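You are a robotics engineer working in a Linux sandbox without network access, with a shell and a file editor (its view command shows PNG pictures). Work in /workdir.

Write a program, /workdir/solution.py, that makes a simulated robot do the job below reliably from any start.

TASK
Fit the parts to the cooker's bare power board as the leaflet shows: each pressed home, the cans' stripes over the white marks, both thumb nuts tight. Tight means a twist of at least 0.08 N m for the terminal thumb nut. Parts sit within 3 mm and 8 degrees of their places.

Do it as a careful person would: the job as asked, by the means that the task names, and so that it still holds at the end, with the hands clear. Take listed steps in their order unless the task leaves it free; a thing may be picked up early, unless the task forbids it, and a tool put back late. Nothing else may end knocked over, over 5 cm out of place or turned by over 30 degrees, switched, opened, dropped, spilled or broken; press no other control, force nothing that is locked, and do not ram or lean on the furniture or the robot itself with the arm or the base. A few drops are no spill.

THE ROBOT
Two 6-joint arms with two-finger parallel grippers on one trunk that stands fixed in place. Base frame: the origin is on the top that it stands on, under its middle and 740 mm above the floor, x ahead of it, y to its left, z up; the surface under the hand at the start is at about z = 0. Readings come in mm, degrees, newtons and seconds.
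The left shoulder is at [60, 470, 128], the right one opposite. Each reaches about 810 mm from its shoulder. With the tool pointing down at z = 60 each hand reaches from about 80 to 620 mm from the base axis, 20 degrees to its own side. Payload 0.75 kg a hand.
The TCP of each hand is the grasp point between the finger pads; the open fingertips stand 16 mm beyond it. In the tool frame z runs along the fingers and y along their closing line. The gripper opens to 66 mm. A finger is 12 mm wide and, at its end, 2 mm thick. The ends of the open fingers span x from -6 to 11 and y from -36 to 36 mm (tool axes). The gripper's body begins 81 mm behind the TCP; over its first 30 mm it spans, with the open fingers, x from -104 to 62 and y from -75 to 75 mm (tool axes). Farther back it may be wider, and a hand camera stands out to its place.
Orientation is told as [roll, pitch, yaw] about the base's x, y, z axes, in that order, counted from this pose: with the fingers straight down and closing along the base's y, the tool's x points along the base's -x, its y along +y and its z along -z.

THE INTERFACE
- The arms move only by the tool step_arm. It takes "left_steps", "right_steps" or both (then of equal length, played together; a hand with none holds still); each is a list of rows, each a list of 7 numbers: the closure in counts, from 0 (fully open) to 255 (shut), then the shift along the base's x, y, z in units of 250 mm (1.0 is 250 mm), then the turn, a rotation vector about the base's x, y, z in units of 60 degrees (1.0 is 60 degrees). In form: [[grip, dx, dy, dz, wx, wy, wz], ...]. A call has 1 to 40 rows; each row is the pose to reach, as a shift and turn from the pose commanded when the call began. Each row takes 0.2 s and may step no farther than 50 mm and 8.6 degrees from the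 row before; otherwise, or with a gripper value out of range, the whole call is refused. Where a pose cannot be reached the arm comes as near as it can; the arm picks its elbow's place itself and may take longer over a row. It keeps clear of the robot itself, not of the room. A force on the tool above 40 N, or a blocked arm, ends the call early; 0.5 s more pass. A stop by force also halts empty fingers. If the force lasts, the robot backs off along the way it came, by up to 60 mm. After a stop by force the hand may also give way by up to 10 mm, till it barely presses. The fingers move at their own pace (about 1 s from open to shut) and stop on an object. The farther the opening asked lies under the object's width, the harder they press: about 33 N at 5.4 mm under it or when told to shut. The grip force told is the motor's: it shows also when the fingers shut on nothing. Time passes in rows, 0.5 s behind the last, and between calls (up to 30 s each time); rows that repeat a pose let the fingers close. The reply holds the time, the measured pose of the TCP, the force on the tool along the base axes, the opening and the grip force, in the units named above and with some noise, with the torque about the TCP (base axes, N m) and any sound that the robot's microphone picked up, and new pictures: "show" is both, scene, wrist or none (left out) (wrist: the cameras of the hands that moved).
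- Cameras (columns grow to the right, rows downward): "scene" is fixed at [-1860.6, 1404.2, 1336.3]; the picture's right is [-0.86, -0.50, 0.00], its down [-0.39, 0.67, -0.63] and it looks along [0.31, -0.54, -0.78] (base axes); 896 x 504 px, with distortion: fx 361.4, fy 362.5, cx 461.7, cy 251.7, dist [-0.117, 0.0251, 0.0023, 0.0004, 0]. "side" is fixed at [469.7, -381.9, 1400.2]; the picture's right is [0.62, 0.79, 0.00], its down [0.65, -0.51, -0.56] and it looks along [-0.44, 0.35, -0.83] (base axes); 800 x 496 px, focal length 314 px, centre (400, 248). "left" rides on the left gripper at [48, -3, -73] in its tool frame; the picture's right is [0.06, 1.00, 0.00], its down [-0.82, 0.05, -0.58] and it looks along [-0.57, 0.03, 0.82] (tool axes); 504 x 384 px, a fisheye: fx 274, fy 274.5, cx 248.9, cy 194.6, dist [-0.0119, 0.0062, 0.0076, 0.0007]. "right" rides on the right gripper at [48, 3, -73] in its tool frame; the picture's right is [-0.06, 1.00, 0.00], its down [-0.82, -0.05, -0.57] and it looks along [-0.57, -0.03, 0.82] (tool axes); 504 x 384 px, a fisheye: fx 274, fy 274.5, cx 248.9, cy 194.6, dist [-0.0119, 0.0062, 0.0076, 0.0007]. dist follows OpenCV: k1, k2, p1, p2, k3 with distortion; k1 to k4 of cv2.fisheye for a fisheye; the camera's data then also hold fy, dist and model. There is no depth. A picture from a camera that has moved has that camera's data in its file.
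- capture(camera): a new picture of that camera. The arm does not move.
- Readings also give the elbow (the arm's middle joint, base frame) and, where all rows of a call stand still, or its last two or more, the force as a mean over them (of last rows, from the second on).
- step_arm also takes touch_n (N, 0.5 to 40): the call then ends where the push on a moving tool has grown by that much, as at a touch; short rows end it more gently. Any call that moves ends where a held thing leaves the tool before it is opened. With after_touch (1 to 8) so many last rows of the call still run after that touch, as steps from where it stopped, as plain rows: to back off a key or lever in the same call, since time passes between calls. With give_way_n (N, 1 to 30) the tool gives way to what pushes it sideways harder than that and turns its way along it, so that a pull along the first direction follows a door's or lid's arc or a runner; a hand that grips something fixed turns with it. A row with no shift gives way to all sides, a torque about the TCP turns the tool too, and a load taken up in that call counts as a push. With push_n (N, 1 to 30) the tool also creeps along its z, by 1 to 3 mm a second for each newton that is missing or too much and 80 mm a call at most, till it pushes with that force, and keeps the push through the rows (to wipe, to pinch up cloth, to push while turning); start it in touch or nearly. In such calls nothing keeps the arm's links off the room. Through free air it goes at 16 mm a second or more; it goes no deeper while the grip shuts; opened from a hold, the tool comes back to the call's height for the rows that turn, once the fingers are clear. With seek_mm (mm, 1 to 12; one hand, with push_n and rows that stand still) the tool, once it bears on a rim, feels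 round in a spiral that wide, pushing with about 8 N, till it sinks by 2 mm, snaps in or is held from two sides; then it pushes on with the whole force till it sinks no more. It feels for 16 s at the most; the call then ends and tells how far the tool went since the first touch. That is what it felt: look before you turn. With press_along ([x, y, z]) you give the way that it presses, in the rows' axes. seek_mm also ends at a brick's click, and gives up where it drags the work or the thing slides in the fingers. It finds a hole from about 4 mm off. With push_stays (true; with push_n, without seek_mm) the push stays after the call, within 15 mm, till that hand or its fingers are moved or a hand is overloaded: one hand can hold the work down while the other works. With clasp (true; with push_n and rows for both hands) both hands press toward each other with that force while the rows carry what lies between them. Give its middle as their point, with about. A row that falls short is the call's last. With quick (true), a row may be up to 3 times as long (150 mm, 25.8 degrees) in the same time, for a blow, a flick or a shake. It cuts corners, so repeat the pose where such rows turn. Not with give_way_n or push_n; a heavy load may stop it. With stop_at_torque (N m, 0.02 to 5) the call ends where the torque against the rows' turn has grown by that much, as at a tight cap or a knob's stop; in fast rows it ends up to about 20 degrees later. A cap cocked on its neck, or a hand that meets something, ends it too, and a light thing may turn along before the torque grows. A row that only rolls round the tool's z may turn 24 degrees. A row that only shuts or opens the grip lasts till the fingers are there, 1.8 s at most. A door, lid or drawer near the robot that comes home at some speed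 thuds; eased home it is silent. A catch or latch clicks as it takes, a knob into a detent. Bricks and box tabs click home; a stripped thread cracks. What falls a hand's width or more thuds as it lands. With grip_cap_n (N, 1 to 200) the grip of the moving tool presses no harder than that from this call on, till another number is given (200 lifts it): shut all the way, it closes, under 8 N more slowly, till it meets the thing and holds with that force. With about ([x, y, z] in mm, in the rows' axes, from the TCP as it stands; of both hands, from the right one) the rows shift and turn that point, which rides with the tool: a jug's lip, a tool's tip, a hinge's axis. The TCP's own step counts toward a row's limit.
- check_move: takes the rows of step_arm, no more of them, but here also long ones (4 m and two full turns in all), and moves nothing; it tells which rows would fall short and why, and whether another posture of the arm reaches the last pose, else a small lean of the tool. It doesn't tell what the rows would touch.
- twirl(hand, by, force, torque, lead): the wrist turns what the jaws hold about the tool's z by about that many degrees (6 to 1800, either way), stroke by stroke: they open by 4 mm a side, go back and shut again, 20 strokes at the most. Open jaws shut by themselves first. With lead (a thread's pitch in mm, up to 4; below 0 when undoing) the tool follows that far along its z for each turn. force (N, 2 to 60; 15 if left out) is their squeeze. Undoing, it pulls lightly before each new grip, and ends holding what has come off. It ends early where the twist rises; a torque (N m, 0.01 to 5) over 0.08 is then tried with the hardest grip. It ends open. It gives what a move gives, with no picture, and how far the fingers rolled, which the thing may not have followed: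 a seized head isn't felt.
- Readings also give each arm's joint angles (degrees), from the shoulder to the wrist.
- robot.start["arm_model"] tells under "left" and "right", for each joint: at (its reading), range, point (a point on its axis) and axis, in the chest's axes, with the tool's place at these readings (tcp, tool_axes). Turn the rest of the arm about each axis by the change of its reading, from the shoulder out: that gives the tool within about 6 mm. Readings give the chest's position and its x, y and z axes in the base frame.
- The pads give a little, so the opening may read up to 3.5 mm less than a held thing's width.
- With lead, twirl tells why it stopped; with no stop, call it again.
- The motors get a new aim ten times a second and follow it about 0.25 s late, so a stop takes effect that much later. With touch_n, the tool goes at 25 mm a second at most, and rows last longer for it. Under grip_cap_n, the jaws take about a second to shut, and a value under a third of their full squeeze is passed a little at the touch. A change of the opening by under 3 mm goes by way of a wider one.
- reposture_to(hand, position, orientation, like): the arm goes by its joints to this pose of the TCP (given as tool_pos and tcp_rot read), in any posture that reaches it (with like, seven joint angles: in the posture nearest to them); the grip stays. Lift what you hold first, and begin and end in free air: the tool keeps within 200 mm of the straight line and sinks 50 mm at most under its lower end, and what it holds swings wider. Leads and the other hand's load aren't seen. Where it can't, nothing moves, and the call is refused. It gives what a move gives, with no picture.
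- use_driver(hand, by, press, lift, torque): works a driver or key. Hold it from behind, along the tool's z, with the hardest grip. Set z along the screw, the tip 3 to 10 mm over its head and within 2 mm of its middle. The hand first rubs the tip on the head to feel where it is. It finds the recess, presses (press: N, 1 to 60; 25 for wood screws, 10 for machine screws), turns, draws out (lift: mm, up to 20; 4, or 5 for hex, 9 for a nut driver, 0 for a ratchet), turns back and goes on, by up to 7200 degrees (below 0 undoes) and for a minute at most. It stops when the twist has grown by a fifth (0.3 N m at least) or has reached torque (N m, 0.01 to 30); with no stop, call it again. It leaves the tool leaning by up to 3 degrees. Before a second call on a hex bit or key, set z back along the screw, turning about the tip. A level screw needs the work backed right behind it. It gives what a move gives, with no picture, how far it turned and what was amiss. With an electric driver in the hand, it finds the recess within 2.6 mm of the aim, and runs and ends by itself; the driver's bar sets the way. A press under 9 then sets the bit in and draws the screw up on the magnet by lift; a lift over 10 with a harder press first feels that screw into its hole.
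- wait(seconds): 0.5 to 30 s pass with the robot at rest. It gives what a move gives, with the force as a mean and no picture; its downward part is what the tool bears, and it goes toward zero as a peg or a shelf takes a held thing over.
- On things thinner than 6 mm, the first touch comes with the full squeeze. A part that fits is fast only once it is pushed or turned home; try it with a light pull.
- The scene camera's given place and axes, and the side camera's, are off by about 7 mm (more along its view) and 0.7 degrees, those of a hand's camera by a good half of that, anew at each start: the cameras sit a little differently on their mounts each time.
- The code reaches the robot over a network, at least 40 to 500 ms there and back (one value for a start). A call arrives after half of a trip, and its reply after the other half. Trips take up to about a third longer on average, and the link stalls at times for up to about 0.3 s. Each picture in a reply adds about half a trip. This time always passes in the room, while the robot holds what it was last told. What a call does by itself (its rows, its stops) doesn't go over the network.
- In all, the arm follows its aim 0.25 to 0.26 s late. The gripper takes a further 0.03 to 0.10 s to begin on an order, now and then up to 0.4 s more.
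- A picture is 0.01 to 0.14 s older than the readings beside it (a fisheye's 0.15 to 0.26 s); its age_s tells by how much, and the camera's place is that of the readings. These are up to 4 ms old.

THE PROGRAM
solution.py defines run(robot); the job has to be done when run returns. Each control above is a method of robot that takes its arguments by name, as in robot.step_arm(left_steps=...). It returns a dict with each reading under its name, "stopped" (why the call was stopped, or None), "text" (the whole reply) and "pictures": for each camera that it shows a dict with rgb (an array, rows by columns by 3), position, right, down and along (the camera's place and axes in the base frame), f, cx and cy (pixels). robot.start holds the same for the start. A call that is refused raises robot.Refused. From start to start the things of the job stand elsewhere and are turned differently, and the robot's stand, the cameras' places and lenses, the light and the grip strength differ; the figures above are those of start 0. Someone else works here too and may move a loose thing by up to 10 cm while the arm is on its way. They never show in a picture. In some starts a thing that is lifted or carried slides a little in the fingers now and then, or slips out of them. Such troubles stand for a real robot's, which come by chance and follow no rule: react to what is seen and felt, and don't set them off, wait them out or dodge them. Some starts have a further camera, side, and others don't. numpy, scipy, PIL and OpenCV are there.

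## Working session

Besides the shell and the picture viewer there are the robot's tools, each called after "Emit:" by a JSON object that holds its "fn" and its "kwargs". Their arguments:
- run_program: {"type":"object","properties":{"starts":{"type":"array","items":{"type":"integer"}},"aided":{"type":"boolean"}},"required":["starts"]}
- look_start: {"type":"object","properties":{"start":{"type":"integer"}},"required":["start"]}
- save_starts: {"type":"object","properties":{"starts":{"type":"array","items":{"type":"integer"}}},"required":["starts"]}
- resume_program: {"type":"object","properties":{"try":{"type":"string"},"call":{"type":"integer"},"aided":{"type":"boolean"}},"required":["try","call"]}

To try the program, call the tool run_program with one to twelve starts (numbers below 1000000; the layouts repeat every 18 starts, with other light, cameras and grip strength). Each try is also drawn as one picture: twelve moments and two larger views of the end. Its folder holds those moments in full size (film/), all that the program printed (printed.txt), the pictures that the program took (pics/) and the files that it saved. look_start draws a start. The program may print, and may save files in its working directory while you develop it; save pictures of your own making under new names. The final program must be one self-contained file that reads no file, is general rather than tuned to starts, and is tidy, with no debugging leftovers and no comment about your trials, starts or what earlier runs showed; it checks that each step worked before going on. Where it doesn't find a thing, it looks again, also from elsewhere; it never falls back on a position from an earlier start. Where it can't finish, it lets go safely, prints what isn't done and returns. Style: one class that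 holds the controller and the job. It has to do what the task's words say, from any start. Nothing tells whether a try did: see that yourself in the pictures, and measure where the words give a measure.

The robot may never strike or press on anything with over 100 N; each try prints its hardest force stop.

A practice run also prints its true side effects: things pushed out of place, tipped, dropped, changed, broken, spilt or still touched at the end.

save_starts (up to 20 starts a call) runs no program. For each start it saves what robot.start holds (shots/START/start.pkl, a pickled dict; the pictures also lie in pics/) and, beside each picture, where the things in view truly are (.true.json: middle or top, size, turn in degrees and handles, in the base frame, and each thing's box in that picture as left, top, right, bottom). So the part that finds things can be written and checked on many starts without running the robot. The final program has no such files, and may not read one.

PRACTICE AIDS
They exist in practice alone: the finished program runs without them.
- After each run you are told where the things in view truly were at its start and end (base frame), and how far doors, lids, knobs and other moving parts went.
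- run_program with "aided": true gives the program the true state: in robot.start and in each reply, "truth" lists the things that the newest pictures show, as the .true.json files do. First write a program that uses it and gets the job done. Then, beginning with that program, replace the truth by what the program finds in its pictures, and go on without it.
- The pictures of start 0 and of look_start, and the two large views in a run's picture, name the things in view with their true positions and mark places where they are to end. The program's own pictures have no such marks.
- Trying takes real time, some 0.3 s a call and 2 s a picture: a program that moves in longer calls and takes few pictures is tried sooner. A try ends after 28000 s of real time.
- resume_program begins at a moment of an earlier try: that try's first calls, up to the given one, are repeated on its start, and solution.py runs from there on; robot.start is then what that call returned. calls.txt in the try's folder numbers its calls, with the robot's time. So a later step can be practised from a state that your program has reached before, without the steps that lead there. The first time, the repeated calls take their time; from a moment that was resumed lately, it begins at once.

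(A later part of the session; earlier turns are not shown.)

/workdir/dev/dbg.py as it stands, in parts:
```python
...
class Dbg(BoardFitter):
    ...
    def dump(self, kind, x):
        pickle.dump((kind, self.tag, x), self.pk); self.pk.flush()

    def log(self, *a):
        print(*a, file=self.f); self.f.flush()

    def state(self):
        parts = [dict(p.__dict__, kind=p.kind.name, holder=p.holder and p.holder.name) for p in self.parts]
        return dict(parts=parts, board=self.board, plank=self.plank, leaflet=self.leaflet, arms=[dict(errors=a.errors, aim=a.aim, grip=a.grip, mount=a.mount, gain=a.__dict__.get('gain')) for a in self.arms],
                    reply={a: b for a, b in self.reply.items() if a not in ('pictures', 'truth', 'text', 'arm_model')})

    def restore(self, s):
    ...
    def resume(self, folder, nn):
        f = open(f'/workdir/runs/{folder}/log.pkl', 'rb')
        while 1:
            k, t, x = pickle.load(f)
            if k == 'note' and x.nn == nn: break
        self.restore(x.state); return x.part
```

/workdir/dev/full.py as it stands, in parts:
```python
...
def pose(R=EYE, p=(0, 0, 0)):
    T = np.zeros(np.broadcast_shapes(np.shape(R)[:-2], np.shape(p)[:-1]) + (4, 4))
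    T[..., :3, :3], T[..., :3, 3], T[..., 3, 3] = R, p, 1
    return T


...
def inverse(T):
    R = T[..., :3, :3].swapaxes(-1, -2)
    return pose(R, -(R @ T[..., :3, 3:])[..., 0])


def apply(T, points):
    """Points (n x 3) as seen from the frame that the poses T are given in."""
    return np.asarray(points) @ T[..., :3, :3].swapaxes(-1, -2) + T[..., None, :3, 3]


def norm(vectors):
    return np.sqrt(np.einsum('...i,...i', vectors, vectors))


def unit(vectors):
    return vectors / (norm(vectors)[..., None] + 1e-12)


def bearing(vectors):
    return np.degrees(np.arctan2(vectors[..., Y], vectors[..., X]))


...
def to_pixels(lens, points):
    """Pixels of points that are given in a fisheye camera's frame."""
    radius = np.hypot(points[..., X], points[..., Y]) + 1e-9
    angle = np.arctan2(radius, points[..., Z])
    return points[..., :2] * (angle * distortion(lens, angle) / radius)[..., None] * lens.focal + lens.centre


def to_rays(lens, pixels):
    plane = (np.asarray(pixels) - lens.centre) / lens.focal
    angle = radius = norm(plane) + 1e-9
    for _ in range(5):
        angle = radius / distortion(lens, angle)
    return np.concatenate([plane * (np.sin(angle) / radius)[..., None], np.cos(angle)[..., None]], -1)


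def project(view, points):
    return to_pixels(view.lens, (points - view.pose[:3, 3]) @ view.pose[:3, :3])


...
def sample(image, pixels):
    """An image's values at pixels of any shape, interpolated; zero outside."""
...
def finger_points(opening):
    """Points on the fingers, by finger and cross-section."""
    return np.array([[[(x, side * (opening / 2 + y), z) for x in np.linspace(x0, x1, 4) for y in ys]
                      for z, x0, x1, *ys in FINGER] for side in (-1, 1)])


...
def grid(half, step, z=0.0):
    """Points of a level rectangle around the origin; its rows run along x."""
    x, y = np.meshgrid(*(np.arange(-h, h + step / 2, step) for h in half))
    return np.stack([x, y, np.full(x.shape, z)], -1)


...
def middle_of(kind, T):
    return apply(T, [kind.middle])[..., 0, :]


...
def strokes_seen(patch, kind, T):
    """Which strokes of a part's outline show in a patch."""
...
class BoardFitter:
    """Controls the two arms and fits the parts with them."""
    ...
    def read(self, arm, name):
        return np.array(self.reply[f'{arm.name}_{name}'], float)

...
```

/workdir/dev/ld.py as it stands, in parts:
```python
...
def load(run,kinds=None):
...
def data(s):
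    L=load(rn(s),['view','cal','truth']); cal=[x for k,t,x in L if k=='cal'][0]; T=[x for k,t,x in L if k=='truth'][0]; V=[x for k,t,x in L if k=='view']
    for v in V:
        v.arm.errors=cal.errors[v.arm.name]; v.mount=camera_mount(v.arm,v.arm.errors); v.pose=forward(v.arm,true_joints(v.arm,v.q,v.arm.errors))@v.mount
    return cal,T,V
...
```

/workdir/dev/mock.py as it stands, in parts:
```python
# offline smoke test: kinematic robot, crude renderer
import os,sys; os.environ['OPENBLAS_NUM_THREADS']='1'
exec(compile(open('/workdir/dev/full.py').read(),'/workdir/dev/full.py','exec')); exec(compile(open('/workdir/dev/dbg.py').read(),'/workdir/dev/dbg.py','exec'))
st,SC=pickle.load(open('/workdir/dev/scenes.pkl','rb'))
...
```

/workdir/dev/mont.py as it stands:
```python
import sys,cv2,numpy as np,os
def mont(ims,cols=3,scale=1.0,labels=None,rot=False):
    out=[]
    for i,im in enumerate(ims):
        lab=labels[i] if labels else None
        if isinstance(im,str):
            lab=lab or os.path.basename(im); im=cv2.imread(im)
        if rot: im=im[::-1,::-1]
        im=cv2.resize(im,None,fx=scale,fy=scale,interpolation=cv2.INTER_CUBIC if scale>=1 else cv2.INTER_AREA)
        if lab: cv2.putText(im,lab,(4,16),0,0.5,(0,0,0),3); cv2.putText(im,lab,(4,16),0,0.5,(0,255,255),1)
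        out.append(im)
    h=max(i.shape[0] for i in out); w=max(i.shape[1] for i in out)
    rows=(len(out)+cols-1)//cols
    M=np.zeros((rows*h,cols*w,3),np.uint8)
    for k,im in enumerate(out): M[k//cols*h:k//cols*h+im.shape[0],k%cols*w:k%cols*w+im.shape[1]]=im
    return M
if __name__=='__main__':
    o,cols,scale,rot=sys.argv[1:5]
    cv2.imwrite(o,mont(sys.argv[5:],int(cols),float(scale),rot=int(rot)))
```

```bash
cd /workdir/runs; grep -v '^  ' 016_start33/log.txt | grep -vE 'misfit|chain' | cut -c1-250 | sed 's/  / /g' | awk '/==== transistor/{c=0;t=1} /==== heat/{t=0} {c++; if(!t||c<9)print}' | head -120
```

```text
n1 #45 ==== rectifier t=148 real=207
n2 #48 inspect at[287.5 -192.9 30.8] up[0.0 -0.0 1.0] TRUE[0.4 2.9 1.7] tilt 0 score=111.91 share=0.73 lead=3.97
n3 #52 inspect at[287.3 -192.7 31.2] up[0.0 -0.0 1.0] TRUE[0.6 2.7 1.3] tilt 0 score=107.39 share=0.64 lead=4.39
n6 #54 pregrasp d[-0.4 -0.0 -0.4] r[-0.2 -0.0 0.4] TRUE[0.6 3.1 1.7] tilt 0 share=0.68 opening=44.00 room=[6.0 6.0 6.0 6.0]
n7 #59 take off=[-0.4 0.1 -0.4] opening=28.90 width=30.00
n8 #61 feel d[-0.1 -0.4 -0.7] r[-0.4 -0.1 -0.4] TRUE[0.1 3.1 1.4] tilt 0 best=0 score=116.84 share=0.75
n10 #62 feel d[-0.1 -0.4 -0.7] r[0.6 -0.0 -0.0] TRUE[-1.0 2.7 3.2] tilt 2 best=0 score=23.77 share=0.75
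n11 #62 anchor n=18 median=[-0.2 -0.7 0.0] spread=[0.1 0.2 0.0]
n12 #66 feel d[0.0 -2.6 0.5] r[-16.1 -0.1 -0.2] TRUE[-4.1 2.6 2.2] tilt 1 best=6 score=25.82 share=0.58
n14 #71 examine d[-1.1 4.4 2.2] r[-1.4 31.0 -176.9] TRUE[1.4 2.2 -0.3] tilt 56 score=132.55 lead=71.29 share=0.71
n16 #74 feel d[0.2 1.2 -0.4] r[4.1 -0.0 -0.3] TRUE[1.0 2.1 1.7] tilt 3 best=0 score=36.52 share=0.77
n17 #74 anchor n=14 median=[-0.4 0.0 0.0] spread=[0.2 0.2 0.0]
n18 #77 feel d[-0.1 0.4 -0.6] r[-0.2 0.0 0.1] TRUE[2.0 2.7 2.3] tilt 2 best=0 score=36.57 share=0.75
n19 #77 anchor n=11 median=[0.1 -0.2 0.0] spread=[0.1 0.4 0.0]
n20 #82 hover d[-0.6 -0.2 8.1] r[0.0 0.3 0.0] 
n21 #83 push force=3 off=[0.7 0.5 4.3] sounds= F=[-0.6 -0.3 9.0]
n22 #84 push force=9 off=[0.8 0.6 4.2] sounds= F=[-3.0 -3.4 12.1]
n23 #85 push force=15 off=[0.7 0.6 4.1] sounds= F=[0.0 2.1 18.8]
n24 #86 push force=20 off=[0.6 0.6 4.0] sounds= F=[3.5 6.7 25.1]
n25 #87 push force=25 off=[0.7 0.7 3.9] sounds= F=[0.1 0.5 25.3]
n26 #88 eased off=[0.4 0.6 4.4]
n27 #93 inspect at[271.3 -68.1 43.7] up[0.0 -1.0 -0.0] TRUE[0.3 3.3 1.2] tilt 90 score=157.12 share=0.73 lead=44.23
n30 #95 pregrasp d[-0.1 0.3 1.0] r[-0.2 0.1 -0.0] TRUE[1.2 3.7 1.6] tilt 90 share=0.71 opening=44.00 room=[-0.7 -0.7 -0.8 -0.8]
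n31 #108 take off=[-0.3 0.3 -2.5] opening=28.90 width=30.00
n32 #110 feel d[-0.4 0.9 -0.3] r[-4.3 -0.0 0.2] TRUE[-0.1 3.2 1.5] tilt 90 best=0 score=206.74 share=0.74
n34 #115 examine d[0.5 -2.2 -1.9] r[6.7 2.0 1.7] TRUE[-0.4 4.3 1.0] tilt 31 score=30.95 lead=11.68 share=0.64
n35 #124 take off=[0.0 1.0 0.3] opening=3.70 width=5.00
n36 #127 feel d[1.6 0.3 1.0] r[-0.0 -0.1 1.1] TRUE[-1.6 3.8 2.2] tilt 31 best=0 score=33.28 share=0.58
n38 #129 feel d[0.2 0.0 -0.1] r[0.3 0.2 0.4] TRUE[1.2 4.9 1.5] tilt 2 best=0 score=30.49 share=0.61
n39 #129 anchor n=8 median=[-1.1 -0.4 0.0] spread=[0.2 0.1 0.0]
n40 #134 feel d[0.1 0.0 -0.2] r[0.1 0.1 -0.1] TRUE[1.4 4.8 1.6] tilt 2 best=0 score=27.17 share=0.55
n41 #134 anchor n=10 median=[-1.4 -0.6 0.0] spread=[0.3 1.1 0.0]
n42 #139 hover d[0.7 -1.8 9.5] r[-0.0 -0.1 0.1] 
n43 #140 push force=3 off=[0.9 -0.1 5.0] sounds= F=[2.2 -2.2 6.3]
n44 #141 push force=9 off=[0.8 -0.4 3.9] sounds= F=[4.7 -8.1 10.1]
n45 #142 push force=15 off=[0.8 -0.4 2.6] sounds= F=[4.7 -9.1 11.6]
n46 #143 push force=20 off=[0.8 -0.4 -1.1] sounds=snap F=[-2.0 0.9 10.6]
n47 #144 eased off=[0.5 -0.6 -1.0]
n48 #150 inspect at[292.1 -64.9 52.7] up[0.0 0.0 1.0] TRUE[-0.2 3.0 0.8] tilt 2 score=48.47 share=0.75 lead=3.37
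n49 #153 inspect at[291.9 -64.5 52.8] up[0.0 0.0 1.0] TRUE[-0.1 2.6 0.7] tilt 2 score=13.08 share=0.64 lead=3.39
n51 #153 ==== transistor t=457 real=602
n52 #157 inspect at[105.3 129.3 5.9] up[-0.3 -0.9 -0.2] TRUE[76.1 -379.2 22.2] tilt 0 score=50.53 share=0.31 lead=4.63
n53 #161 inspect at[104.0 130.6 2.2] up[0.0 -1.0 -0.1] TRUE[77.5 -380.7 26.5] tilt 0 score=16.89 share=0.23 lead=1.71
n54 #185 inspect at[104.9 128.7 6.0] up[-0.3 -0.9 -0.1] TRUE[76.5 -378.7 22.4] tilt 0 score=50.64 share=0.33 lead=3.31
n55 #189 inspect at[103.6 129.3 2.9] up[0.1 1.0 0.1] TRUE[77.9 -379.5 26.6] tilt 0 score=21.48 share=0.30 lead=4.81
n56 #210 inspect at[105.3 128.9 5.8] up[-0.0 -1.0 -0.2] TRUE[76.1 -378.9 22.5] tilt 0 score=54.42 share=0.32 lead=1.43
n57 #214 inspect at[104.4 130.5 1.8] up[-0.1 1.0 0.0] TRUE[70.1 -380.8 27.3] tilt 0 score=19.65 share=0.25 lead=1.71
n58 #235 inspect at[98.4 127.3 10.5] up[0.3 -1.0 0.0] TRUE[76.1 -377.4 18.6] tilt 0 score=43.35 share=0.32 lead=0.93
n83 #314 ==== heat sink t=1008 real=1322
n84 #318 inspect at[106.3 151.6 21.4] up[-0.2 0.1 1.0] TRUE[-2.0 0.9 1.9] tilt 15 score=494.01 share=0.83 lead=124.81
n87 #320 pregrasp d[0.9 -0.4 0.2] r[0.2 -0.2 0.2] TRUE[-1.1 0.4 2.0] tilt 15 share=0.82 opening=44.00 room=[2.2 1.3 3.7 5.6]
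n88 #325 take off=[-0.4 0.0 0.1] opening=28.90 width=30.00
n89 #327 feel d[0.7 -0.3 0.5] r[0.3 1.0 0.2] TRUE[-0.0 0.5 1.3] tilt 16 best=0 score=509.39 share=0.76
n91 #328 feel d[-0.5 0.1 0.3] r[-0.2 -0.0 0.3] TRUE[1.3 4.1 -0.7] tilt 1 best=0 score=364.77 share=0.64
n92 #328 anchor n=11 median=[-1.1 -0.8 0.0] spread=[0.2 0.8 0.0]
n93 #332 feel d[-0.0 -0.2 0.1] r[-0.3 -0.3 -0.2] TRUE[1.4 4.2 -0.3] tilt 0 best=0 score=370.04 share=0.65
n94 #332 anchor n=9 median=[-1.2 -1.0 0.0] spread=[0.2 0.1 0.0]
n95 #338 hover d[0.8 -0.8 8.1] r[-0.1 0.3 -0.1] 
n96 #339 push force=3 off=[0.4 -0.6 4.0] sounds= F=[1.7 -2.7 9.2]
n97 #340 push force=9 off=[0.4 -0.6 3.9] sounds= F=[1.0 -1.1 11.2]
n98 #341 push force=15 off=[0.3 -0.5 3.7] sounds= F=[4.7 -6.0 18.3]
n99 #342 push force=20 off=[0.2 -0.4 3.6] sounds= F=[3.2 -6.6 18.9]
n100 #343 push force=25 off=[0.4 -0.1 3.7] sounds= F=[3.7 -6.0 25.0]
n101 #344 eased off=[0.2 -0.7 6.1]
n102 #350 inspect at[310.1 -47.2 53.1] up[0.0 0.0 1.0] TRUE[-0.1 2.2 2.4] tilt 0 score=461.62 share=0.81 lead=112.75
n104 #350 ==== clip t=1101 real=1436
n105 #353 inspect at[144.2 -86.8 24.9] up[-0.0 0.0 1.0] TRUE[-0.2 1.8 1.1] tilt 0 score=17.44 share=0.61 lead=inf
n108 #355 pregrasp d[-0.1 0.1 -0.1] r[0.0 0.1 0.6] TRUE[-0.3 1.7 1.2] tilt 0 share=0.70 opening=26.00 room=[5.1 4.1 6.0 6.0]
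n109 #364 take off=[-0.4 0.0 -0.4] opening=11.20 width=12.00
n110 #366 feel d[0.2 -0.8 -0.6] r[-0.0 0.6 -0.5] TRUE[0.9 1.4 1.6] tilt 1 best=0 score=14.72 share=0.66
n112 #367 feel d[0.2 -0.1 0.0] r[-0.0 0.4 -0.2] TRUE[0.9 1.5 2.2] tilt 0 best=0 score=9.70 share=0.68
n113 #367 anchor n=8 median=[-0.6 -0.5 0.0] spread=[0.9 0.6 0.0]
n114 #370 feel d[0.3 0.1 0.2] r[0.0 0.4 -0.3] TRUE[0.7 1.9 1.2] tilt 1 best=0 score=7.89 share=0.70
n115 #370 anchor n=7 median=[-0.0 -0.3 0.0] spread=[0.4 0.8 0.0]
n116 #374 hover d[0.4 -0.2 14.2] r[-0.1 -0.1 -0.0] 
n117 #375 push force=3 off=[-0.4 0.1 0.4] sounds= F=[2.4 4.8 5.4]
n118 #376 push force=9 off=[-1.2 0.3 -1.8] sounds=snap, snap F=[1.8 3.6 13.0]
! #377 r insert/press heard: pop
n119 #377 eased off=[-1.1 0.3 -1.6]
n120 #382 inspect at[293.2 -65.8 60.1] up[-0.0 -0.0 1.0] TRUE[0.8 2.8 -0.1] tilt 0 score=10.87 share=0.56 lead=inf
n122 #382 ==== clip t=1176 real=1522
n123 #385 inspect at[144.4 -36.8 24.7] up[0.0 0.0 1.0] TRUE[-0.4 1.8 1.3] tilt 0 score=13.09 share=0.53 lead=inf
n126 #388 pregrasp d[-1.0 -1.2 -0.2] r[0.0 -0.0 0.1] TRUE[0.8 0.7 1.5] tilt 0 share=0.60 opening=26.00 room=[4.8 3.8 6.0 6.0]
n127 #395 take off=[-0.3 -0.4 -1.0] opening=11.20 width=12.00
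n128 #397 feel d[1.9 0.7 0.1] r[0.1 -0.9 -0.1] TRUE[-0.1 3.4 2.0] tilt 1 best=0 score=10.71 share=0.57
n130 #399 feel d[-0.6 -0.1 -0.3] r[0.0 0.1 0.0] TRUE[1.7 1.8 1.5] tilt 2 best=0 score=14.51 share=0.60
n131 #399 anchor n=11 median=[-0.5 -0.5 0.0] spread=[1.6 1.3 0.0]
n132 #404 feel d[0.1 -0.1 -0.0] r[0.0 1.1 0.1] TRUE[1.0 2.0 0.8] tilt 2 best=0 score=11.00 share=0.65
n133 #404 anchor n=10 median=[-0.7 -0.5 0.0] spread=[1.3 0.4 0.0]
n134 #409 hover d[-0.2 0.5 16.2] r[-0.1 0.1 -0.1] 
n135 #410 push force=3 off=[-0.0 1.4 0.2] sounds= F=[3.4 -7.1 3.3]
! #411 l insert/press/push heard: snap, pop
n136 #411 push force=9 off=[-0.3 1.5 -0.9] sounds=snap, pop F=[-7.0 14.4 -0.2]
n137 #412 eased off=[-0.5 1.6 -0.8]
n138 #418 inspect at[293.4 -25.7 59.3] up[0.0 -0.0 1.0] TRUE[0.6 2.7 0.7] tilt 0 score=21.84 share=0.62 lead=inf
n140 #418 ==== nut t=1268 real=1626
n141 #421 inspect at[229.7 -210.8 26.3] up[0.0 0.0 1.0] TRUE[1.3 2.8 0.7] tilt 0 score=95.01 share=0.81 lead=0.27
n144 #423 pregrasp d[-0.1 -0.3 0.2] r[-0.0 -0.1 -0.0] TRUE[11.0 403.7 0.5] tilt 0 share=0.79 opening=30.00 room=[3.3 3.4 3.3 3.3]
n145 #427 take off=[-0.2 -0.5 -0.1] opening=14.30 width=16.00
n146 #429 feel d[-0.2 -0.3 0.2] r[0.2 0.1 -0.6] TRUE[11.4 403.7 -46.3] tilt 0 best=0 score=72.22 share=0.84
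n148 #430 feel d[-0.1 0.0 0.1] r[0.1 0.1 -0.3] TRUE[0.5 2.7 0.0] tilt 0 best=0 score=29.11 share=0.86
n149 #430 anchor n=2 median=[-0.3 -0.2 0.0] spread=[0.0 0.1 0.0]
n150 #434 feel d[-0.1 0.1 0.1] r[-0.0 -0.0 -0.1] TRUE[0.0 2.8 -0.3] tilt 0 best=0 score=24.55 share=0.82
n151 #434 anchor n=3 median=[-0.2 -0.1 0.0] spread=[0.3 0.2 0.0]
n152 #436 hover d[-0.1 -0.2 10.1] r[-0.1 -0.1 -0.0] 
n153 #437 nut off=[0.1 0.1 5.4]
n154 #443 inspect at[270.7 -104.2 65.5] up[0.0 0.0 1.0] TRUE[0.3 2.2 0.5] tilt 0 score=33.79 share=0.72 lead=0.13
! #449 r <module>/tighten fingers rolled: 229.0 | strokes: 5
n156 #449 twirl off=[-0.7 -1.1 -1.7] q=[59.4 17.8 95.7 1.6 67.3 148.9]
! #450 r <module>/tighten fingers rolled: 206.0 | strokes: 4 | stopped: it has come off its thread and is still held
n157 #450 twirl off=[0.5 2.8 -17.0] q=[59.0 20.3 95.0 2.6 66.6 165.8]
n158 #456 inspect at[270.7 -104.4 64.7] up[-0.0 0.0 1.0] TRUE[0.3 2.4 1.3] tilt 0 score=22.72 share=0.72 lead=0.05
n159 #456 ==== nut t=1502 real=1924
n160 #460 inspect at[243.3 190.1 26.5] up[0.0 -0.0 1.0] TRUE[-2.3 2.9 0.5] tilt 0 score=82.37 share=0.70 lead=0.21
n163 #462 pregrasp d[0.3 -0.0 0.2] r[0.1 0.0 -0.0] TRUE[-2.4 2.6 0.3] tilt 0 share=0.80 opening=30.00 room=[2.4 2.4 2.4 2.4]
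n164 #472 take off=[-0.3 -0.7 -0.7] opening=15.00 width=16.00
n165 #474 feel d[0.2 0.5 0.1] r[0.3 -0.0 0.0] TRUE[-2.4 2.8 -0.3] tilt 0 best=0 score=81.36 share=0.95
n167 #475 feel d[0.0 -0.0 -0.2] r[-0.6 -0.0 -0.0] TRUE[1.8 1.9 -0.3] tilt 1 best=0 score=66.08 share=0.87
n168 #475 anchor n=7 median=[-1.6 2.2 0.0] spread=[1.6 0.5 0.0]
n169 #479 feel d[0.0 -0.1 0.1] r[-0.0 -0.0 -0.1] TRUE[1.6 1.8 0.2] tilt 1 best=0 score=45.03 share=0.83
```

```bash
cd /workdir/runs; grep -E 'heard|stopped' 016_start33/log.txt | grep '^  ' | sed -E 's/\[.*\] F//' | cut -c1-200; grep -E '^n86|^n5 ' 016_start33/log.txt;  grep -v '^  ' 016_start28/log.txt | sed -n '/==== heat/,/==== clip/p' | cut -c1-250 | head -14; cd ../dev; python3 - <<'E'
from ld import *
L=load('016_start33',['call','view']); n=0
for k,t,x in L:
    if k=='call':
        n+=1
        if x[0]=='twirl': print(n,[l for l in x[2]['text'].split('\n') if not l.startswith(('left','chest','right_j','right_e','truth'))])
    elif n in(443,454,382): print(n,[t for t in x.truth if t['centre'][2]>45 and('nut' in t['name'] or n==382 and 'clip' in t['name'])])
E
```

```text
  #143 420s l insert/press/push  [-2.0, 0.9, 10.6] op 3.7 32.9  heard: snap
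  #269 888s r pick/creep  [-0.6, -1.1, 4.5] op 18.7 0.0  stopped in row 5 (right hand): the force on the tool passed its limit at 46 N (the readings are from after the stop); the commanded pose is now
  #284 930s r pick/creep  [-1.2, -2.7, 6.5] op 18.4 0.0  stopped in row 5 (right hand): the force on the tool passed its limit at 50 N (the readings are from after the stop); the commanded pose is now
  #298 974s r pick/creep  [-1.0, -0.3, 6.9] op 16.0 0.0  stopped in row 4 (right hand): the force on the tool passed its limit at 47 N (the readings are from after the stop); the commanded pose is now
  #310 1002s r pick/creep  [-0.5, -1.6, 7.5] op 10.2 0.0  stopped in row 5 (right hand): the force on the tool passed its limit at 43 N (the readings are from after the stop); the commanded pose is no
  #376 1161s r insert/press/push  [1.8, 3.6, 13.0] op 11.2 32.9  heard: snap, snap
  #377 1162s r insert/press  [-0.3, -0.4, -2.0] op 11.2 33.0  heard: pop
  #378 1164s r insert/withdraw/set_opening  [0.5, 2.3, -0.9] op 15.0 0.1  heard: snap
  #411 1246s l insert/press/push  [-7.0, 14.4, -0.2] op 11.2 32.8  heard: snap, pop
  #413 1250s l insert/withdraw/set_opening  [-0.3, -0.2, -2.0] op 15.0 0.3  heard: snap
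  #450 1484s r <module>/tighten  [-3.4, -3.9, -2.3] op 15.3 13.2 by=1800 force=15 torque=0.13 lead=0.8 fingers rolled: 206.0 | strokes: 4 | stopped: it has come off its thread and is still held
  #503 1648s r <module>/tighten  [4.5, 4.1, 3.4] op 14.6 13.4 by=1800 force=15 torque=0.13 lead=0.8 fingers rolled: 153.0 | strokes: 5 | stopped: the arm has no room for the strokes
  #504 1724s r <module>/tighten  [-0.7, -3.6, -0.6] op 65.6 0.0 by=1800 force=15 torque=0.13 lead=0.8 fingers rolled: 258.0 | strokes: 4 | stopped: the twist at the wrist rose to the torque asked for
  #532 1800s l insert/press/push  [1.4, -2.5, 15.8] op 14.6 33.3  heard: snap
  #563 1873s l insert/press/push  [1.3, -3.1, 13.6] op 5.1 33.3  heard: snap
n5 #52 chain R 0.2 (w30 t0 p[0.0 0.0 11.0]) picktilt 1 
n86 #318 chain L 4.7 (w30 t15 p[-5.5 0.0 20.5]) picktilt 7 
n66 #173 ==== heat sink  t=475 real=661
n67 #177 inspect at[371.4 192.4 32.5] up[-0.0 0.0 1.0] TRUE[9.6 -3.4 1.0] tilt 1 score=606.35 share=0.75 lead=123.79
n68 #177 misfit  beside=243.72 above=-20.69 turned=69.83
n69 #177 chain L 4.3 (w30 t15 p[-5.5 0.0 20.5]) picktilt 14 
n70 #179 pregrasp d[1.1 0.0 -0.6] r[0.2 -0.0 -0.1] TRUE[8.5 -3.1 1.7] tilt 1 share=0.83 opening=44.00 room=[6.0 6.0 6.0 6.0]
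n71 #185 take  off=[-0.5 -0.2 -1.3] opening=29.30 width=30.00
! #187 l pick/slide stopped in row 4 (left hand): the held thing left the tool; the commanded pose is now the measured one
n72 #188 TROUBLE  why=the heat sink left the fingers
n73 #191 inspect at[371.9 200.7 32.8] up[-0.0 -0.0 1.0] TRUE[9.2 -3.5 1.7] tilt 3 score=588.51 share=0.71 lead=102.09
n74 #191 misfit  beside=251.18 above=-20.33 turned=80.30
n75 #191 chain L 5.4 (w30 t15 p[-5.5 0.0 20.5]) picktilt 15 
n76 #193 pregrasp d[-0.1 1.8 0.1] r[0.2 0.0 -0.1] TRUE[8.9 -3.3 1.7] tilt 2 share=0.87 opening=44.00 room=[6.0 6.0 6.0 6.0]
n77 #198 take  off=[0.5 -0.3 -0.5] opening=29.10 width=30.00
! #200 l pick/slide stopped in row 5 (left hand): the held thing left the tool; the commanded pose is now the measured one
382 [{'name': 'spring clip', 'centre': [294.0, -63.0, 60.0], 'size': [13.0, 15.0, 15.0], 'yaw': -89.0, 'tilt': 0, 'foot_top_z': [53.0, 68.0]}]
443 [{'name': 'terminal thumb nut', 'centre': [271.0, -102.0, 66.0], 'size': [16.0, 16.0, 11.0], 'yaw': 146.0, 'tilt': 0, 'foot_top_z': [61.0, 72.0]}]
449 ['clock: 1419.3', 'right_tool_pos: [267.8, -101.5, 78.4]', 'right_tcp_rot: [-3.3, 1.9, -94.2]', 'right_wrist_force: [-0.8, -0.9, -0.2]', 'right_mean force: [-0.12, -0.34, -0.42]', 'right_ft_torque: [0.25, -0.11, -0.01]', 'right_opening: 66.0', 'right_grip_force: 0.0', 'stops so far: 4, the hardest at 50 N', 'fingers rolled: 229.0', 'strokes: 5']
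450 ['clock: 1484.5', 'right_tool_pos: [269.2, -97.5, 63.4]', 'right_tcp_rot: [-4.8, -0.1, -111.8]', 'right_wrist_force: [-3.4, -3.9, -2.3]', 'right_ft_torque: [0.31, -0.23, -0.03]', 'right_opening: 15.3', 'right_grip_force: 13.2', 'stops so far: 4, the hardest at 50 N', 'fingers rolled: 206.0', 'strokes: 4', 'stopped: it has come off its thread and is still held']
454 [{'name': 'terminal thumb nut', 'centre': [271.0, -102.0, 66.0], 'size': [16.0, 16.0, 11.0], 'yaw': 42.0, 'tilt': 0, 'foot_top_z': [60.0, 71.0]}]
503 ['clock: 1648.5', 'right_tool_pos: [217.2, -103.2, 79.3]', 'right_tcp_rot: [-0.9, 2.5, -64.7]', 'right_wrist_force: [4.5, 4.1, 3.4]', 'right_ft_torque: [-0.24, 0.02, 0.08]', 'right_opening: 14.6', 'right_grip_force: 13.4', 'stops so far: 4, the hardest at 50 N', 'fingers rolled: 153.0', 'strokes: 5', 'stopped: the arm has no room for the strokes']
504 ['clock: 1723.7', 'right_tool_pos: [214.2, -99.4, 62.4]', 'right_tcp_rot: [-0.3, 3.1, -38.4]', 'right_wrist_force: [-0.7, -3.6, -0.6]', 'right_mean force: [-1.68, -4.26, -1.45]', 'right_ft_torque: [0.26, 0.0, -0.07]', 'right_opening: 65.6', 'right_grip_force: 0.0', 'stops so far: 4, the hardest at 50 N', 'fingers rolled: 258.0', 'strokes: 4', 'stopped: the twist at the wrist rose to the torque asked for']
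```

```bash
cd /workdir/dev; cat mont.py; cat > nv.py <<'E'
import os,sys; os.environ['OPENBLAS_NUM_THREADS']='1'
exec(compile(open('/workdir/dev/full.py').read(),'/workdir/dev/full.py','exec')); exec(compile(open('/workdir/dev/dbg.py').read(),'/workdir/dev/dbg.py','exec'))
import glob
class Run:
    def __init__(s,name):
        a,b=name.split(':'); s.dir=glob.glob(f'/workdir/runs/{int(a):03d}*_start{b}')[0]; f=open(s.dir+'/log.pkl','rb'); s.N={}; s.V={}; s.C=[None]; s.f=f; s.name=name
        while 1:
            at=f.tell()
            try: k,t,x=pickle.load(f)
            except Exception: break
            if k=='start': s.F=BoardFitter(Record(start=x))
            if k=='note': s.N[x.nn]=x
            if k=='view': s.V[x['id']]=at
            if k=='call': s.C.append(x)
    def view(s,i):
        s.f.seek(s.V[i]); v=Record(**pickle.load(s.f)[2]); v.free=np.unpackbits(v.free).reshape(384,504); v.arm=s.F.arms[v.arm=='right']; return v
    def at(s,nn):
        n=s.N[nn]; Dbg.restore(s.F,n.state); s.F.reply=n.state['reply']; return n,s.F.parts[n.part],[s.view(i) for i in n.views]
def tile(v,kind,Ts,size=220,reach=None,label=''):
    c=middle_of(kind,Ts[0]); r=reach or kind.radius*1.15+7; eye=v.pose[:3,3]; z=unit(c-eye); x=unit(np.cross(v.pose[:3,1],z)); A=np.c_[x,np.cross(z,x),z]; res=2*r/(size-1)
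    im=sample(np.ascontiguousarray(v.rgb[...,::-1]),project(v,apply(pose(A,c),grid((r,r),res)))); im=np.uint8(255*(im/255.)**.75)
    for T,col in zip(Ts,((0,0,255),(255,255,0),(0,255,0))):
        if T is None: continue
        P=(apply(T,kind.outline.points[strokes_seen(Record(eye=eye),kind,T)])-eye)@A
        for u in (P[:,:2]/P[:,2:]*norm(c-eye)+r)/res: cv2.circle(im,np.int32(u*16).tolist(),10,col,-1,16,4)
    cv2.putText(im,label,(2,12),0,.4,(255,255,255),1); return im
def sheet(ims,cols,name='/tmp/o.png'):
    ims=list(ims); ims+=[ims[0]*0]*(-len(ims)%cols); cv2.imwrite(name,np.vstack([np.hstack(ims[i:i+cols]) for i in range(0,len(ims),cols)]))
if __name__=='__main__':
    ims=[]; reach=None
    for a in sys.argv[1:]:
        if ':' in a: R=Run(a)
        elif a[0]=='r': reach=float(a[1:]) or None
        else:
            a,_,k=a.partition('.'); n,p,V=R.at(int(a)); ims+=[tile(v,p.kind,[n.T],reach=reach,label=f'{R.name} n{a} {n.what}') for i,v in enumerate(V) if not k or str(i) in k]
    sheet(ims,min(len(ims),6))
E
python3 nv.py 16:28 67 70 16:33 84.0 93 102 105.1 114 120.01 138.01 150 154.1
```

```text
import sys,cv2,numpy as np,os
def mont(ims,cols=3,scale=1.0,labels=None,rot=False):
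    out=[]
    for i,im in enumerate(ims):
        lab=labels[i] if labels else None
        if isinstance(im,str):
            lab=lab or os.path.basename(im); im=cv2.imread(im)
        if rot: im=im[::-1,::-1]
        im=cv2.resize(im,None,fx=scale,fy=scale,interpolation=cv2.INTER_CUBIC if scale>=1 else cv2.INTER_AREA)
        if lab: cv2.putText(im,lab,(4,16),0,0.5,(0,0,0),3); cv2.putText(im,lab,(4,16),0,0.5,(0,255,255),1)
        out.append(im)
    h=max(i.shape[0] for i in out); w=max(i.shape[1] for i in out)
    rows=(len(out)+cols-1)//cols
    M=np.zeros((rows*h,cols*w,3),np.uint8)
    for k,im in enumerate(out): M[k//cols*h:k//cols*h+im.shape[0],k%cols*w:k%cols*w+im.shape[1]]=im
    return M
if __name__=='__main__':
    o,cols,scale,rot=sys.argv[1:5]
    cv2.imwrite(o,mont(sys.argv[5:],int(cols),float(scale),rot=int(rot)))
```

View /tmp/o.png

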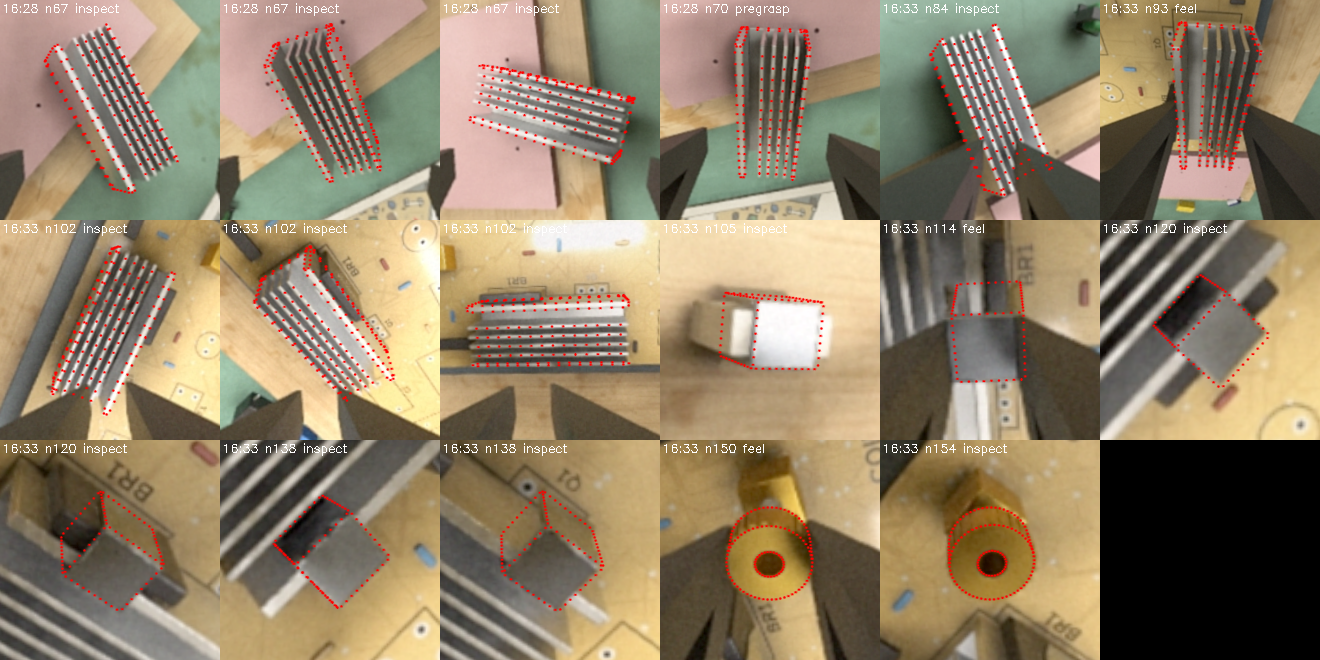

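```bash
cd /workdir/dev; python3 - <<'E'
from nv import *
for r in ('16:28','16:33'):
    R=Run(r); last=None
    for i in R.V:
        t=[(t['centre'],t['yaw']) for t in R.view(i).truth or [] if 'holder' in t['name']]
        if t and t!=last: print(i,t); last=t
    R.at(1); print(R.F.board[:3,3],bearing(R.F.board[:,0]))
    np.set_printoptions(precision=2)
    for a in R.F.arms: print(a.errors)
E
grep -v '^  ' ../runs/016_start28/log.txt | grep -vE 'misfit|anchor|pregr' | cut -c1-170 | head -56 | awk 'NR<4||/inspect|TROUBLE|!|chain|snap|examine|hover|force=25/'; grep -E '^  #18[4-8] ' ../runs/016_start28/log.txt | cut -c1-170
```

```text
21 [([263.0, -15.0, 38.0], -90.0)]
84 [([262.0, -14.0, 38.0], -90.0)]
88 [([258.0, -12.0, 38.0], -89.0)]
92 [([255.0, -11.0, 38.0], -89.0)]
96 [([254.0, -10.0, 38.0], -88.0)]
103 [([253.0, -10.0, 38.0], -88.0)]
107 [([254.0, -10.0, 38.0], -88.0)]
[255.5 -11.8  -0.9] -89.49381768336129
[-0.35  0.   -0.01 -0.36  3.12 -1.07  0.37  3.49 -0.42 -0.18 -0.2   0.01  0.03  0.02  0.18 -0.24]
[ 1.05  0.6  -0.23 -0.86  0.64  1.09 -5.02  0.42  2.74  0.3   0.34  0.02 -0.03 -0.03 -0.01  0.13]
21 [([263.0, -15.0, 38.0], -90.0)]
[262.74 -17.24  -0.03] -89.98281016165964
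[ 0.01  0.03 -0.2   1.77 -1.33  0.41 -1.94 -1.63  8.14 -0.4  -0.01 -0.   -0.03  0.02 -0.17  0.01]
[ 0.58  0.37  0.06 -2.59  0.8  -2.3   1.55  1.94  3.88 -0.49  0.02 -0.05 -0.   -0.07 -0.05  0.34]
n1 #44 ==== rectifier  t=138 real=207
n2 #47 inspect at[283.5 -186.8 29.8] up[0.0 -0.1 1.0] TRUE[4.3 -3.2 2.7] tilt 0 score=115.67 share=0.72 lead=5.46
n4 #47 chain R 0.2 (w30 t0 p[0.0 0.0 11.0]) picktilt 4 
n8 #54 chain R 0.2 (w30 t2 p[0.0 0.1 12.0]) 
n13 #63 hover d[-0.1 0.5 9.3] r[0.0 -0.0 0.0] 
n18 #68 push  force=25 off=[-0.3 0.7 3.6] sounds= F=[-3.8 -5.8 23.0]
n20 #74 inspect at[267.6 -59.0 43.7] up[-0.0 1.0 -0.0] TRUE[6.9 -3.1 1.2] tilt 90 score=196.06 share=0.79 lead=58.47
n22 #74 chain RL 16.9 (w30 t90 p[0.0 0.0 4.5]) (w5 t15 p[0.0 0.0 17.5]) picktilt 3 
n26 #91 chain RL 10.7 (w30 t89 p[-0.3 4.2 4.8]) (w5 t15 p[0.0 0.0 17.5]) 
n27 #96 examine d[-0.6 2.8 0.2] r[-1.9 0.3 2.4] TRUE[5.3 -2.2 -0.0] tilt 46 score=44.99 lead=9.76 share=0.65
n30 #110 chain L 1.3 (w5 t16 p[-1.5 0.0 18.8]) 
n35 #120 hover d[0.1 0.3 9.2] r[0.1 -0.1 0.1] 
n39 #124 push  force=20 off=[-0.7 -0.8 -2.3] sounds=snap F=[-2.9 3.9 10.7]
n41 #131 inspect at[285.2 -58.3 52.6] up[0.0 0.0 1.0] TRUE[6.7 -3.7 0.9] tilt 2 score=66.97 share=0.77 lead=4.01
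n44 #134 inspect at[173.7 -248.4 30.7] up[-0.0 0.0 1.0] TRUE[4.3 -1.6 1.8] tilt 0 score=66.67 share=0.79 lead=2.27
n45 #137 inspect at[174.0 -248.3 30.8] up[0.0 0.0 1.0] TRUE[4.0 -1.7 1.7] tilt 0 score=66.11 share=0.68 lead=2.41
n47 #137 chain R 0.2 (w16 t0 p[0.0 0.0 11.0]) picktilt 1 
n51 #144 chain R 0.5 (w16 t0 p[0.0 -0.7 10.7]) 
n52 #149 examine d[-0.8 -1.8 2.0] r[-1.9 -0.1 2.3] TRUE[5.1 -3.4 0.3] tilt 56 score=68.48 lead=43.14 share=0.62
n53 #149 chain R 0.4 (w16 t2 p[-0.0 -0.2 9.0]) 
n58 #161 hover d[0.9 0.3 9.6] r[-0.1 -0.2 0.1] 
n61 #164 push  force=15 off=[-0.1 -0.1 -0.8] sounds=snap F=[4.0 6.3 16.5]
n63 #170 inspect at[284.6 -19.9 51.9] up[0.0 0.0 1.0] TRUE[7.3 -2.9 1.6] tilt 0 score=36.03 share=0.77 lead=2.84
n64 #173 inspect at[284.5 -19.6 52.3] up[-0.0 -0.0 1.0] TRUE[7.3 -3.4 1.2] tilt 0 score=16.04 share=0.70 lead=2.96
n67 #177 inspect at[371.4 192.4 32.5] up[-0.0 0.0 1.0] TRUE[9.6 -3.4 1.0] tilt 1 score=606.35 share=0.75 lead=123.79
n69 #177 chain L 4.3 (w30 t15 p[-5.5 0.0 20.5]) picktilt 14 
! #187 l pick/slide stopped in row 4 (left hand): the held thing left the tool; the commanded pose is now the measured one
  #184 509s l pick/creep/settle [372.2, 182.4, 59.1] [-1.9, -17.1, -19.0] F [-2.7, 2.2, -2.5] op 44.2 0.0  
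  #185 510s l pick/take/set_opening [372.4, 182.7, 59.2] [-2.0, -17.1, -19.0] F [2.3, -2.4, 4.4] op 29.3 32.0  
  #186 512s l pick/slide [370.7, 185.4, 63.3] [-1.2, -15.6, -18.5] F [5.5, -4.0, -18.5] op 29.1 31.7  
  #187 513s l pick/slide [373.0, 181.8, 96.3] [-2.1, -17.4, -18.8] F [1.4, -1.8, 6.0] op 0.0 25.2  stopped in row 4 (left hand): the held thing left the tool; the command
  #188 514s l slide/relax/resync [372.5, 182.4, 96.0] [-1.9, -17.3, -18.8] F [-4.5, 4.8, -5.1] op 0.0 25.5  
```

```bash
cd /workdir/dev; cat > t_tip.py <<'E'
from ld import *
D=[]
for s in range(20,38):
    cal,T,V=data(s)
    for h in ('left','right'):
        vs=[v for v in V if v.arm.name==h and v.tag in('cal','survey')]; v=vs[0]
        D.append(Record(s=s,h=h,lens=v.lens,mount=v.mount,m0=v.arm.mount,e=v.arm.errors,g=np.array([v.rgb[...,1] for v in vs]),ncal=sum(v.tag=='cal' for v in vs)))
pickle.dump(D,open('/tmp/tips.pkl','wb'))
ims=[]
for d in D[:6]:
    m=np.percentile(d.g[:d.ncal],70,0).astype(np.uint8); P=to_pixels(d.lens,apply(inverse(d.mount),finger_points(66)[:,:3].reshape(-1,3)))
    for x0 in(125,310):
        im=cv2.cvtColor(cv2.resize(m[110:180,x0:x0+70],None,fx=3,fy=3,interpolation=2),8)
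        for u in (P-(x0,110)+.5)*3-.5: cv2.circle(im,np.int32(u*16).tolist(),12,(0,0,255),-1,16,4)
        ims.append(im)
cv2.imwrite('/tmp/o.png',mont(ims,6))
E
python3 t_tip.py
```

```text
(no output)
```

View /tmp/o.png

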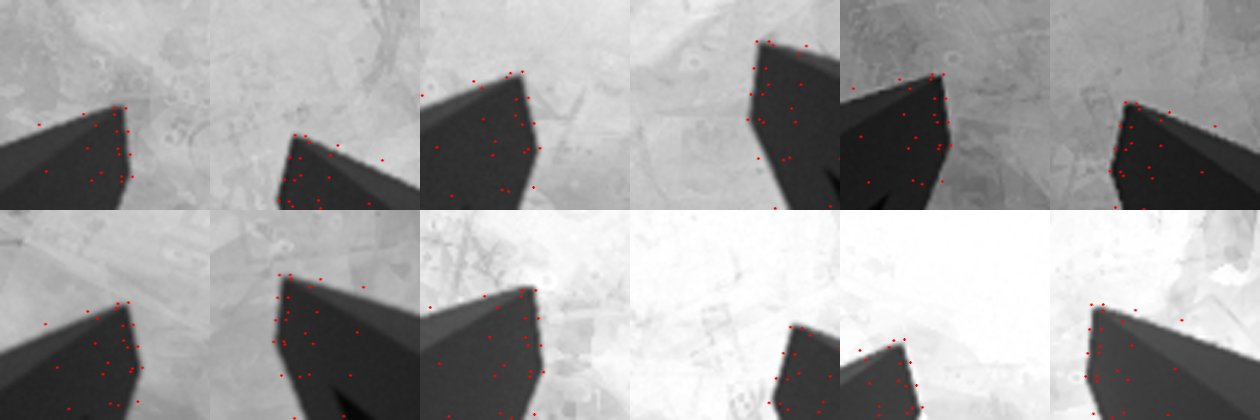

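```bash
cd /workdir/dev; cat > t_tip2.py <<'E'
from ld import *
D=pickle.load(open('/tmp/tips.pkl','rb')); out={'left':[],'right':[]}
for d in D:
    m=np.float32(np.percentile(d.g[:d.ncal],70,0)); tips=np.array([(8.5,-33,16),(8.5,33,16)]); P=to_pixels(d.lens,apply(inverse(d.mount),tips)); U=[]
    for p,s in zip(P,(1,-1)):
        px=p+grid((12,12),.2)[...,:2]; v=sample(m,px); k=px[v<(v.min()+v.max())/2]; U.append(k[np.argsort(k@(-.6*s,1))[:40]].mean(0))
    r=to_rays(d.lens,np.array(U))@d.mount[:3,:3].T; r/=r[:,2:]; r*=66/(r[1,1]-r[0,1]); out[d.h].append(np.r_[r.mean(0)+d.mount[:3,3],np.degrees((r[1,0]-r[0,0])/66)])
for h,o in out.items(): o=np.array(o); print(h,o.mean(0),o.std(0),abs(o-o.mean(0)).max(0))
E=np.array([d.e for d in D]); print(E.mean(0),'\n',E.std(0))
E
python3 t_tip2.py; grep -v '^  ' ../runs/016_start33/log.txt | sed -n '/==== varis/,$p' | grep -vE 'misfit|anchor|pregr' | cut -c1-150 
```

```text
left [ 8.75 -0.08 15.01 -0.17] [0.16 0.22 0.75 0.25] [0.35 0.41 1.77 0.57]
right [ 8.71  0.19 14.54  0.13] [0.16 0.16 0.66 0.21] [0.4  0.33 1.55 0.48]
[ 0.15  0.09  0.14 -0.26  0.19  0.45 -0.31  0.52  0.36 -0.14 -0.16 -0.01  0.   -0.03 -0.03 -0.01] 
 [0.79 0.32 0.5  1.73 1.78 2.17 3.17 2.35 4.59 0.29 0.25 0.03 0.02 0.08 0.13 0.21]
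n178 #510 ==== varistor  t=1741 real=2214
n179 #514 inspect at[235.7 221.9 29.0] up[-0.0 0.0 1.0] TRUE[-2.8 3.1 1.5] tilt 0 score=44.82 share=0.67 lead=6.67
n181 #514 chain L 0.2 (w16 t0 p[0.0 0.0 9.5]) picktilt 2 
n183 #520 take  off=[-0.0 0.4 0.9] opening=14.60 width=16.00
n184 #522 feel d[0.5 -0.4 0.6] r[-2.9 -0.1 0.2] TRUE[-2.5 2.1 0.8] tilt 3 best=0 score=46.59 share=0.75
n185 #522 chain L 0.5 (w16 t3 p[-0.5 0.4 8.0]) 
n186 #523 feel d[0.2 -0.2 0.3] r[-0.6 -0.1 0.1] TRUE[0.9 1.8 0.3] tilt 3 best=0 score=44.56 share=0.82
n188 #525 feel d[-0.0 -0.2 0.3] r[0.1 -0.1 0.1] TRUE[0.2 1.4 0.1] tilt 3 best=0 score=36.66 share=0.80
n190 #529 hover d[0.8 -0.3 8.4] r[0.0 0.1 -0.1] 
n191 #530 push  force=3 off=[0.5 -0.8 5.4] sounds= F=[1.5 -2.9 12.0]
n192 #531 push  force=9 off=[0.6 -0.5 3.7] sounds= F=[1.3 -2.6 13.1]
n193 #532 push  force=15 off=[0.4 -0.1 -0.1] sounds=snap F=[1.4 -2.5 15.8]
n194 #533 eased  off=[0.3 -0.1 0.0]
n195 #538 inspect at[210.5 10.7 52.1] up[0.0 0.0 1.0] TRUE[0.6 2.1 -0.6] tilt 3 score=47.09 share=0.74 lead=8.94
n197 #538 ==== fuse  t=1819 real=2322
n198 #541 inspect at[143.5 34.3 24.9] up[0.0 0.0 1.0] score=24.70 share=0.72 lead=inf
n200 #541 chain L 0.2 (w6 t0 p[0.0 0.0 4.5]) picktilt 0 
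n202 #553 take  off=[0.1 0.0 0.3] opening=5.10 width=6.20
n203 #555 feel d[-0.0 -0.1 -0.2] r[0.0 0.1 0.2] best=0 score=2.65 share=0.65
n204 #555 chain L 0.1 (w6 t0 p[-0.1 0.1 4.4]) 
n205 #556 feel d[-0.0 -0.1 0.0] r[0.0 0.2 -0.2] best=0 score=5.96 share=0.69
n207 #558 feel d[-0.1 0.0 0.3] r[0.0 -0.4 0.1] best=0 score=6.36 share=0.73
n209 #560 hover d[-0.5 2.0 8.5] r[0.0 -0.1 0.1] 
n210 #561 push  force=3 off=[-0.8 -1.1 0.9] sounds= F=[-0.1 -2.4 8.0]
n211 #562 push  force=9 off=[-0.6 -0.3 -0.6] sounds= F=[-1.7 1.7 8.2]
n212 #563 push  force=15 off=[-0.8 0.1 -3.0] sounds=snap F=[1.3 -3.1 13.6]
n213 #564 eased  off=[-0.9 0.2 -3.0]
n214 #569 inspect at[211.3 55.7 49.9] up[-0.0 0.0 1.0] TRUE[-0.3 1.3 -0.9] tilt 15 score=14.90 share=0.82 lead=inf
```

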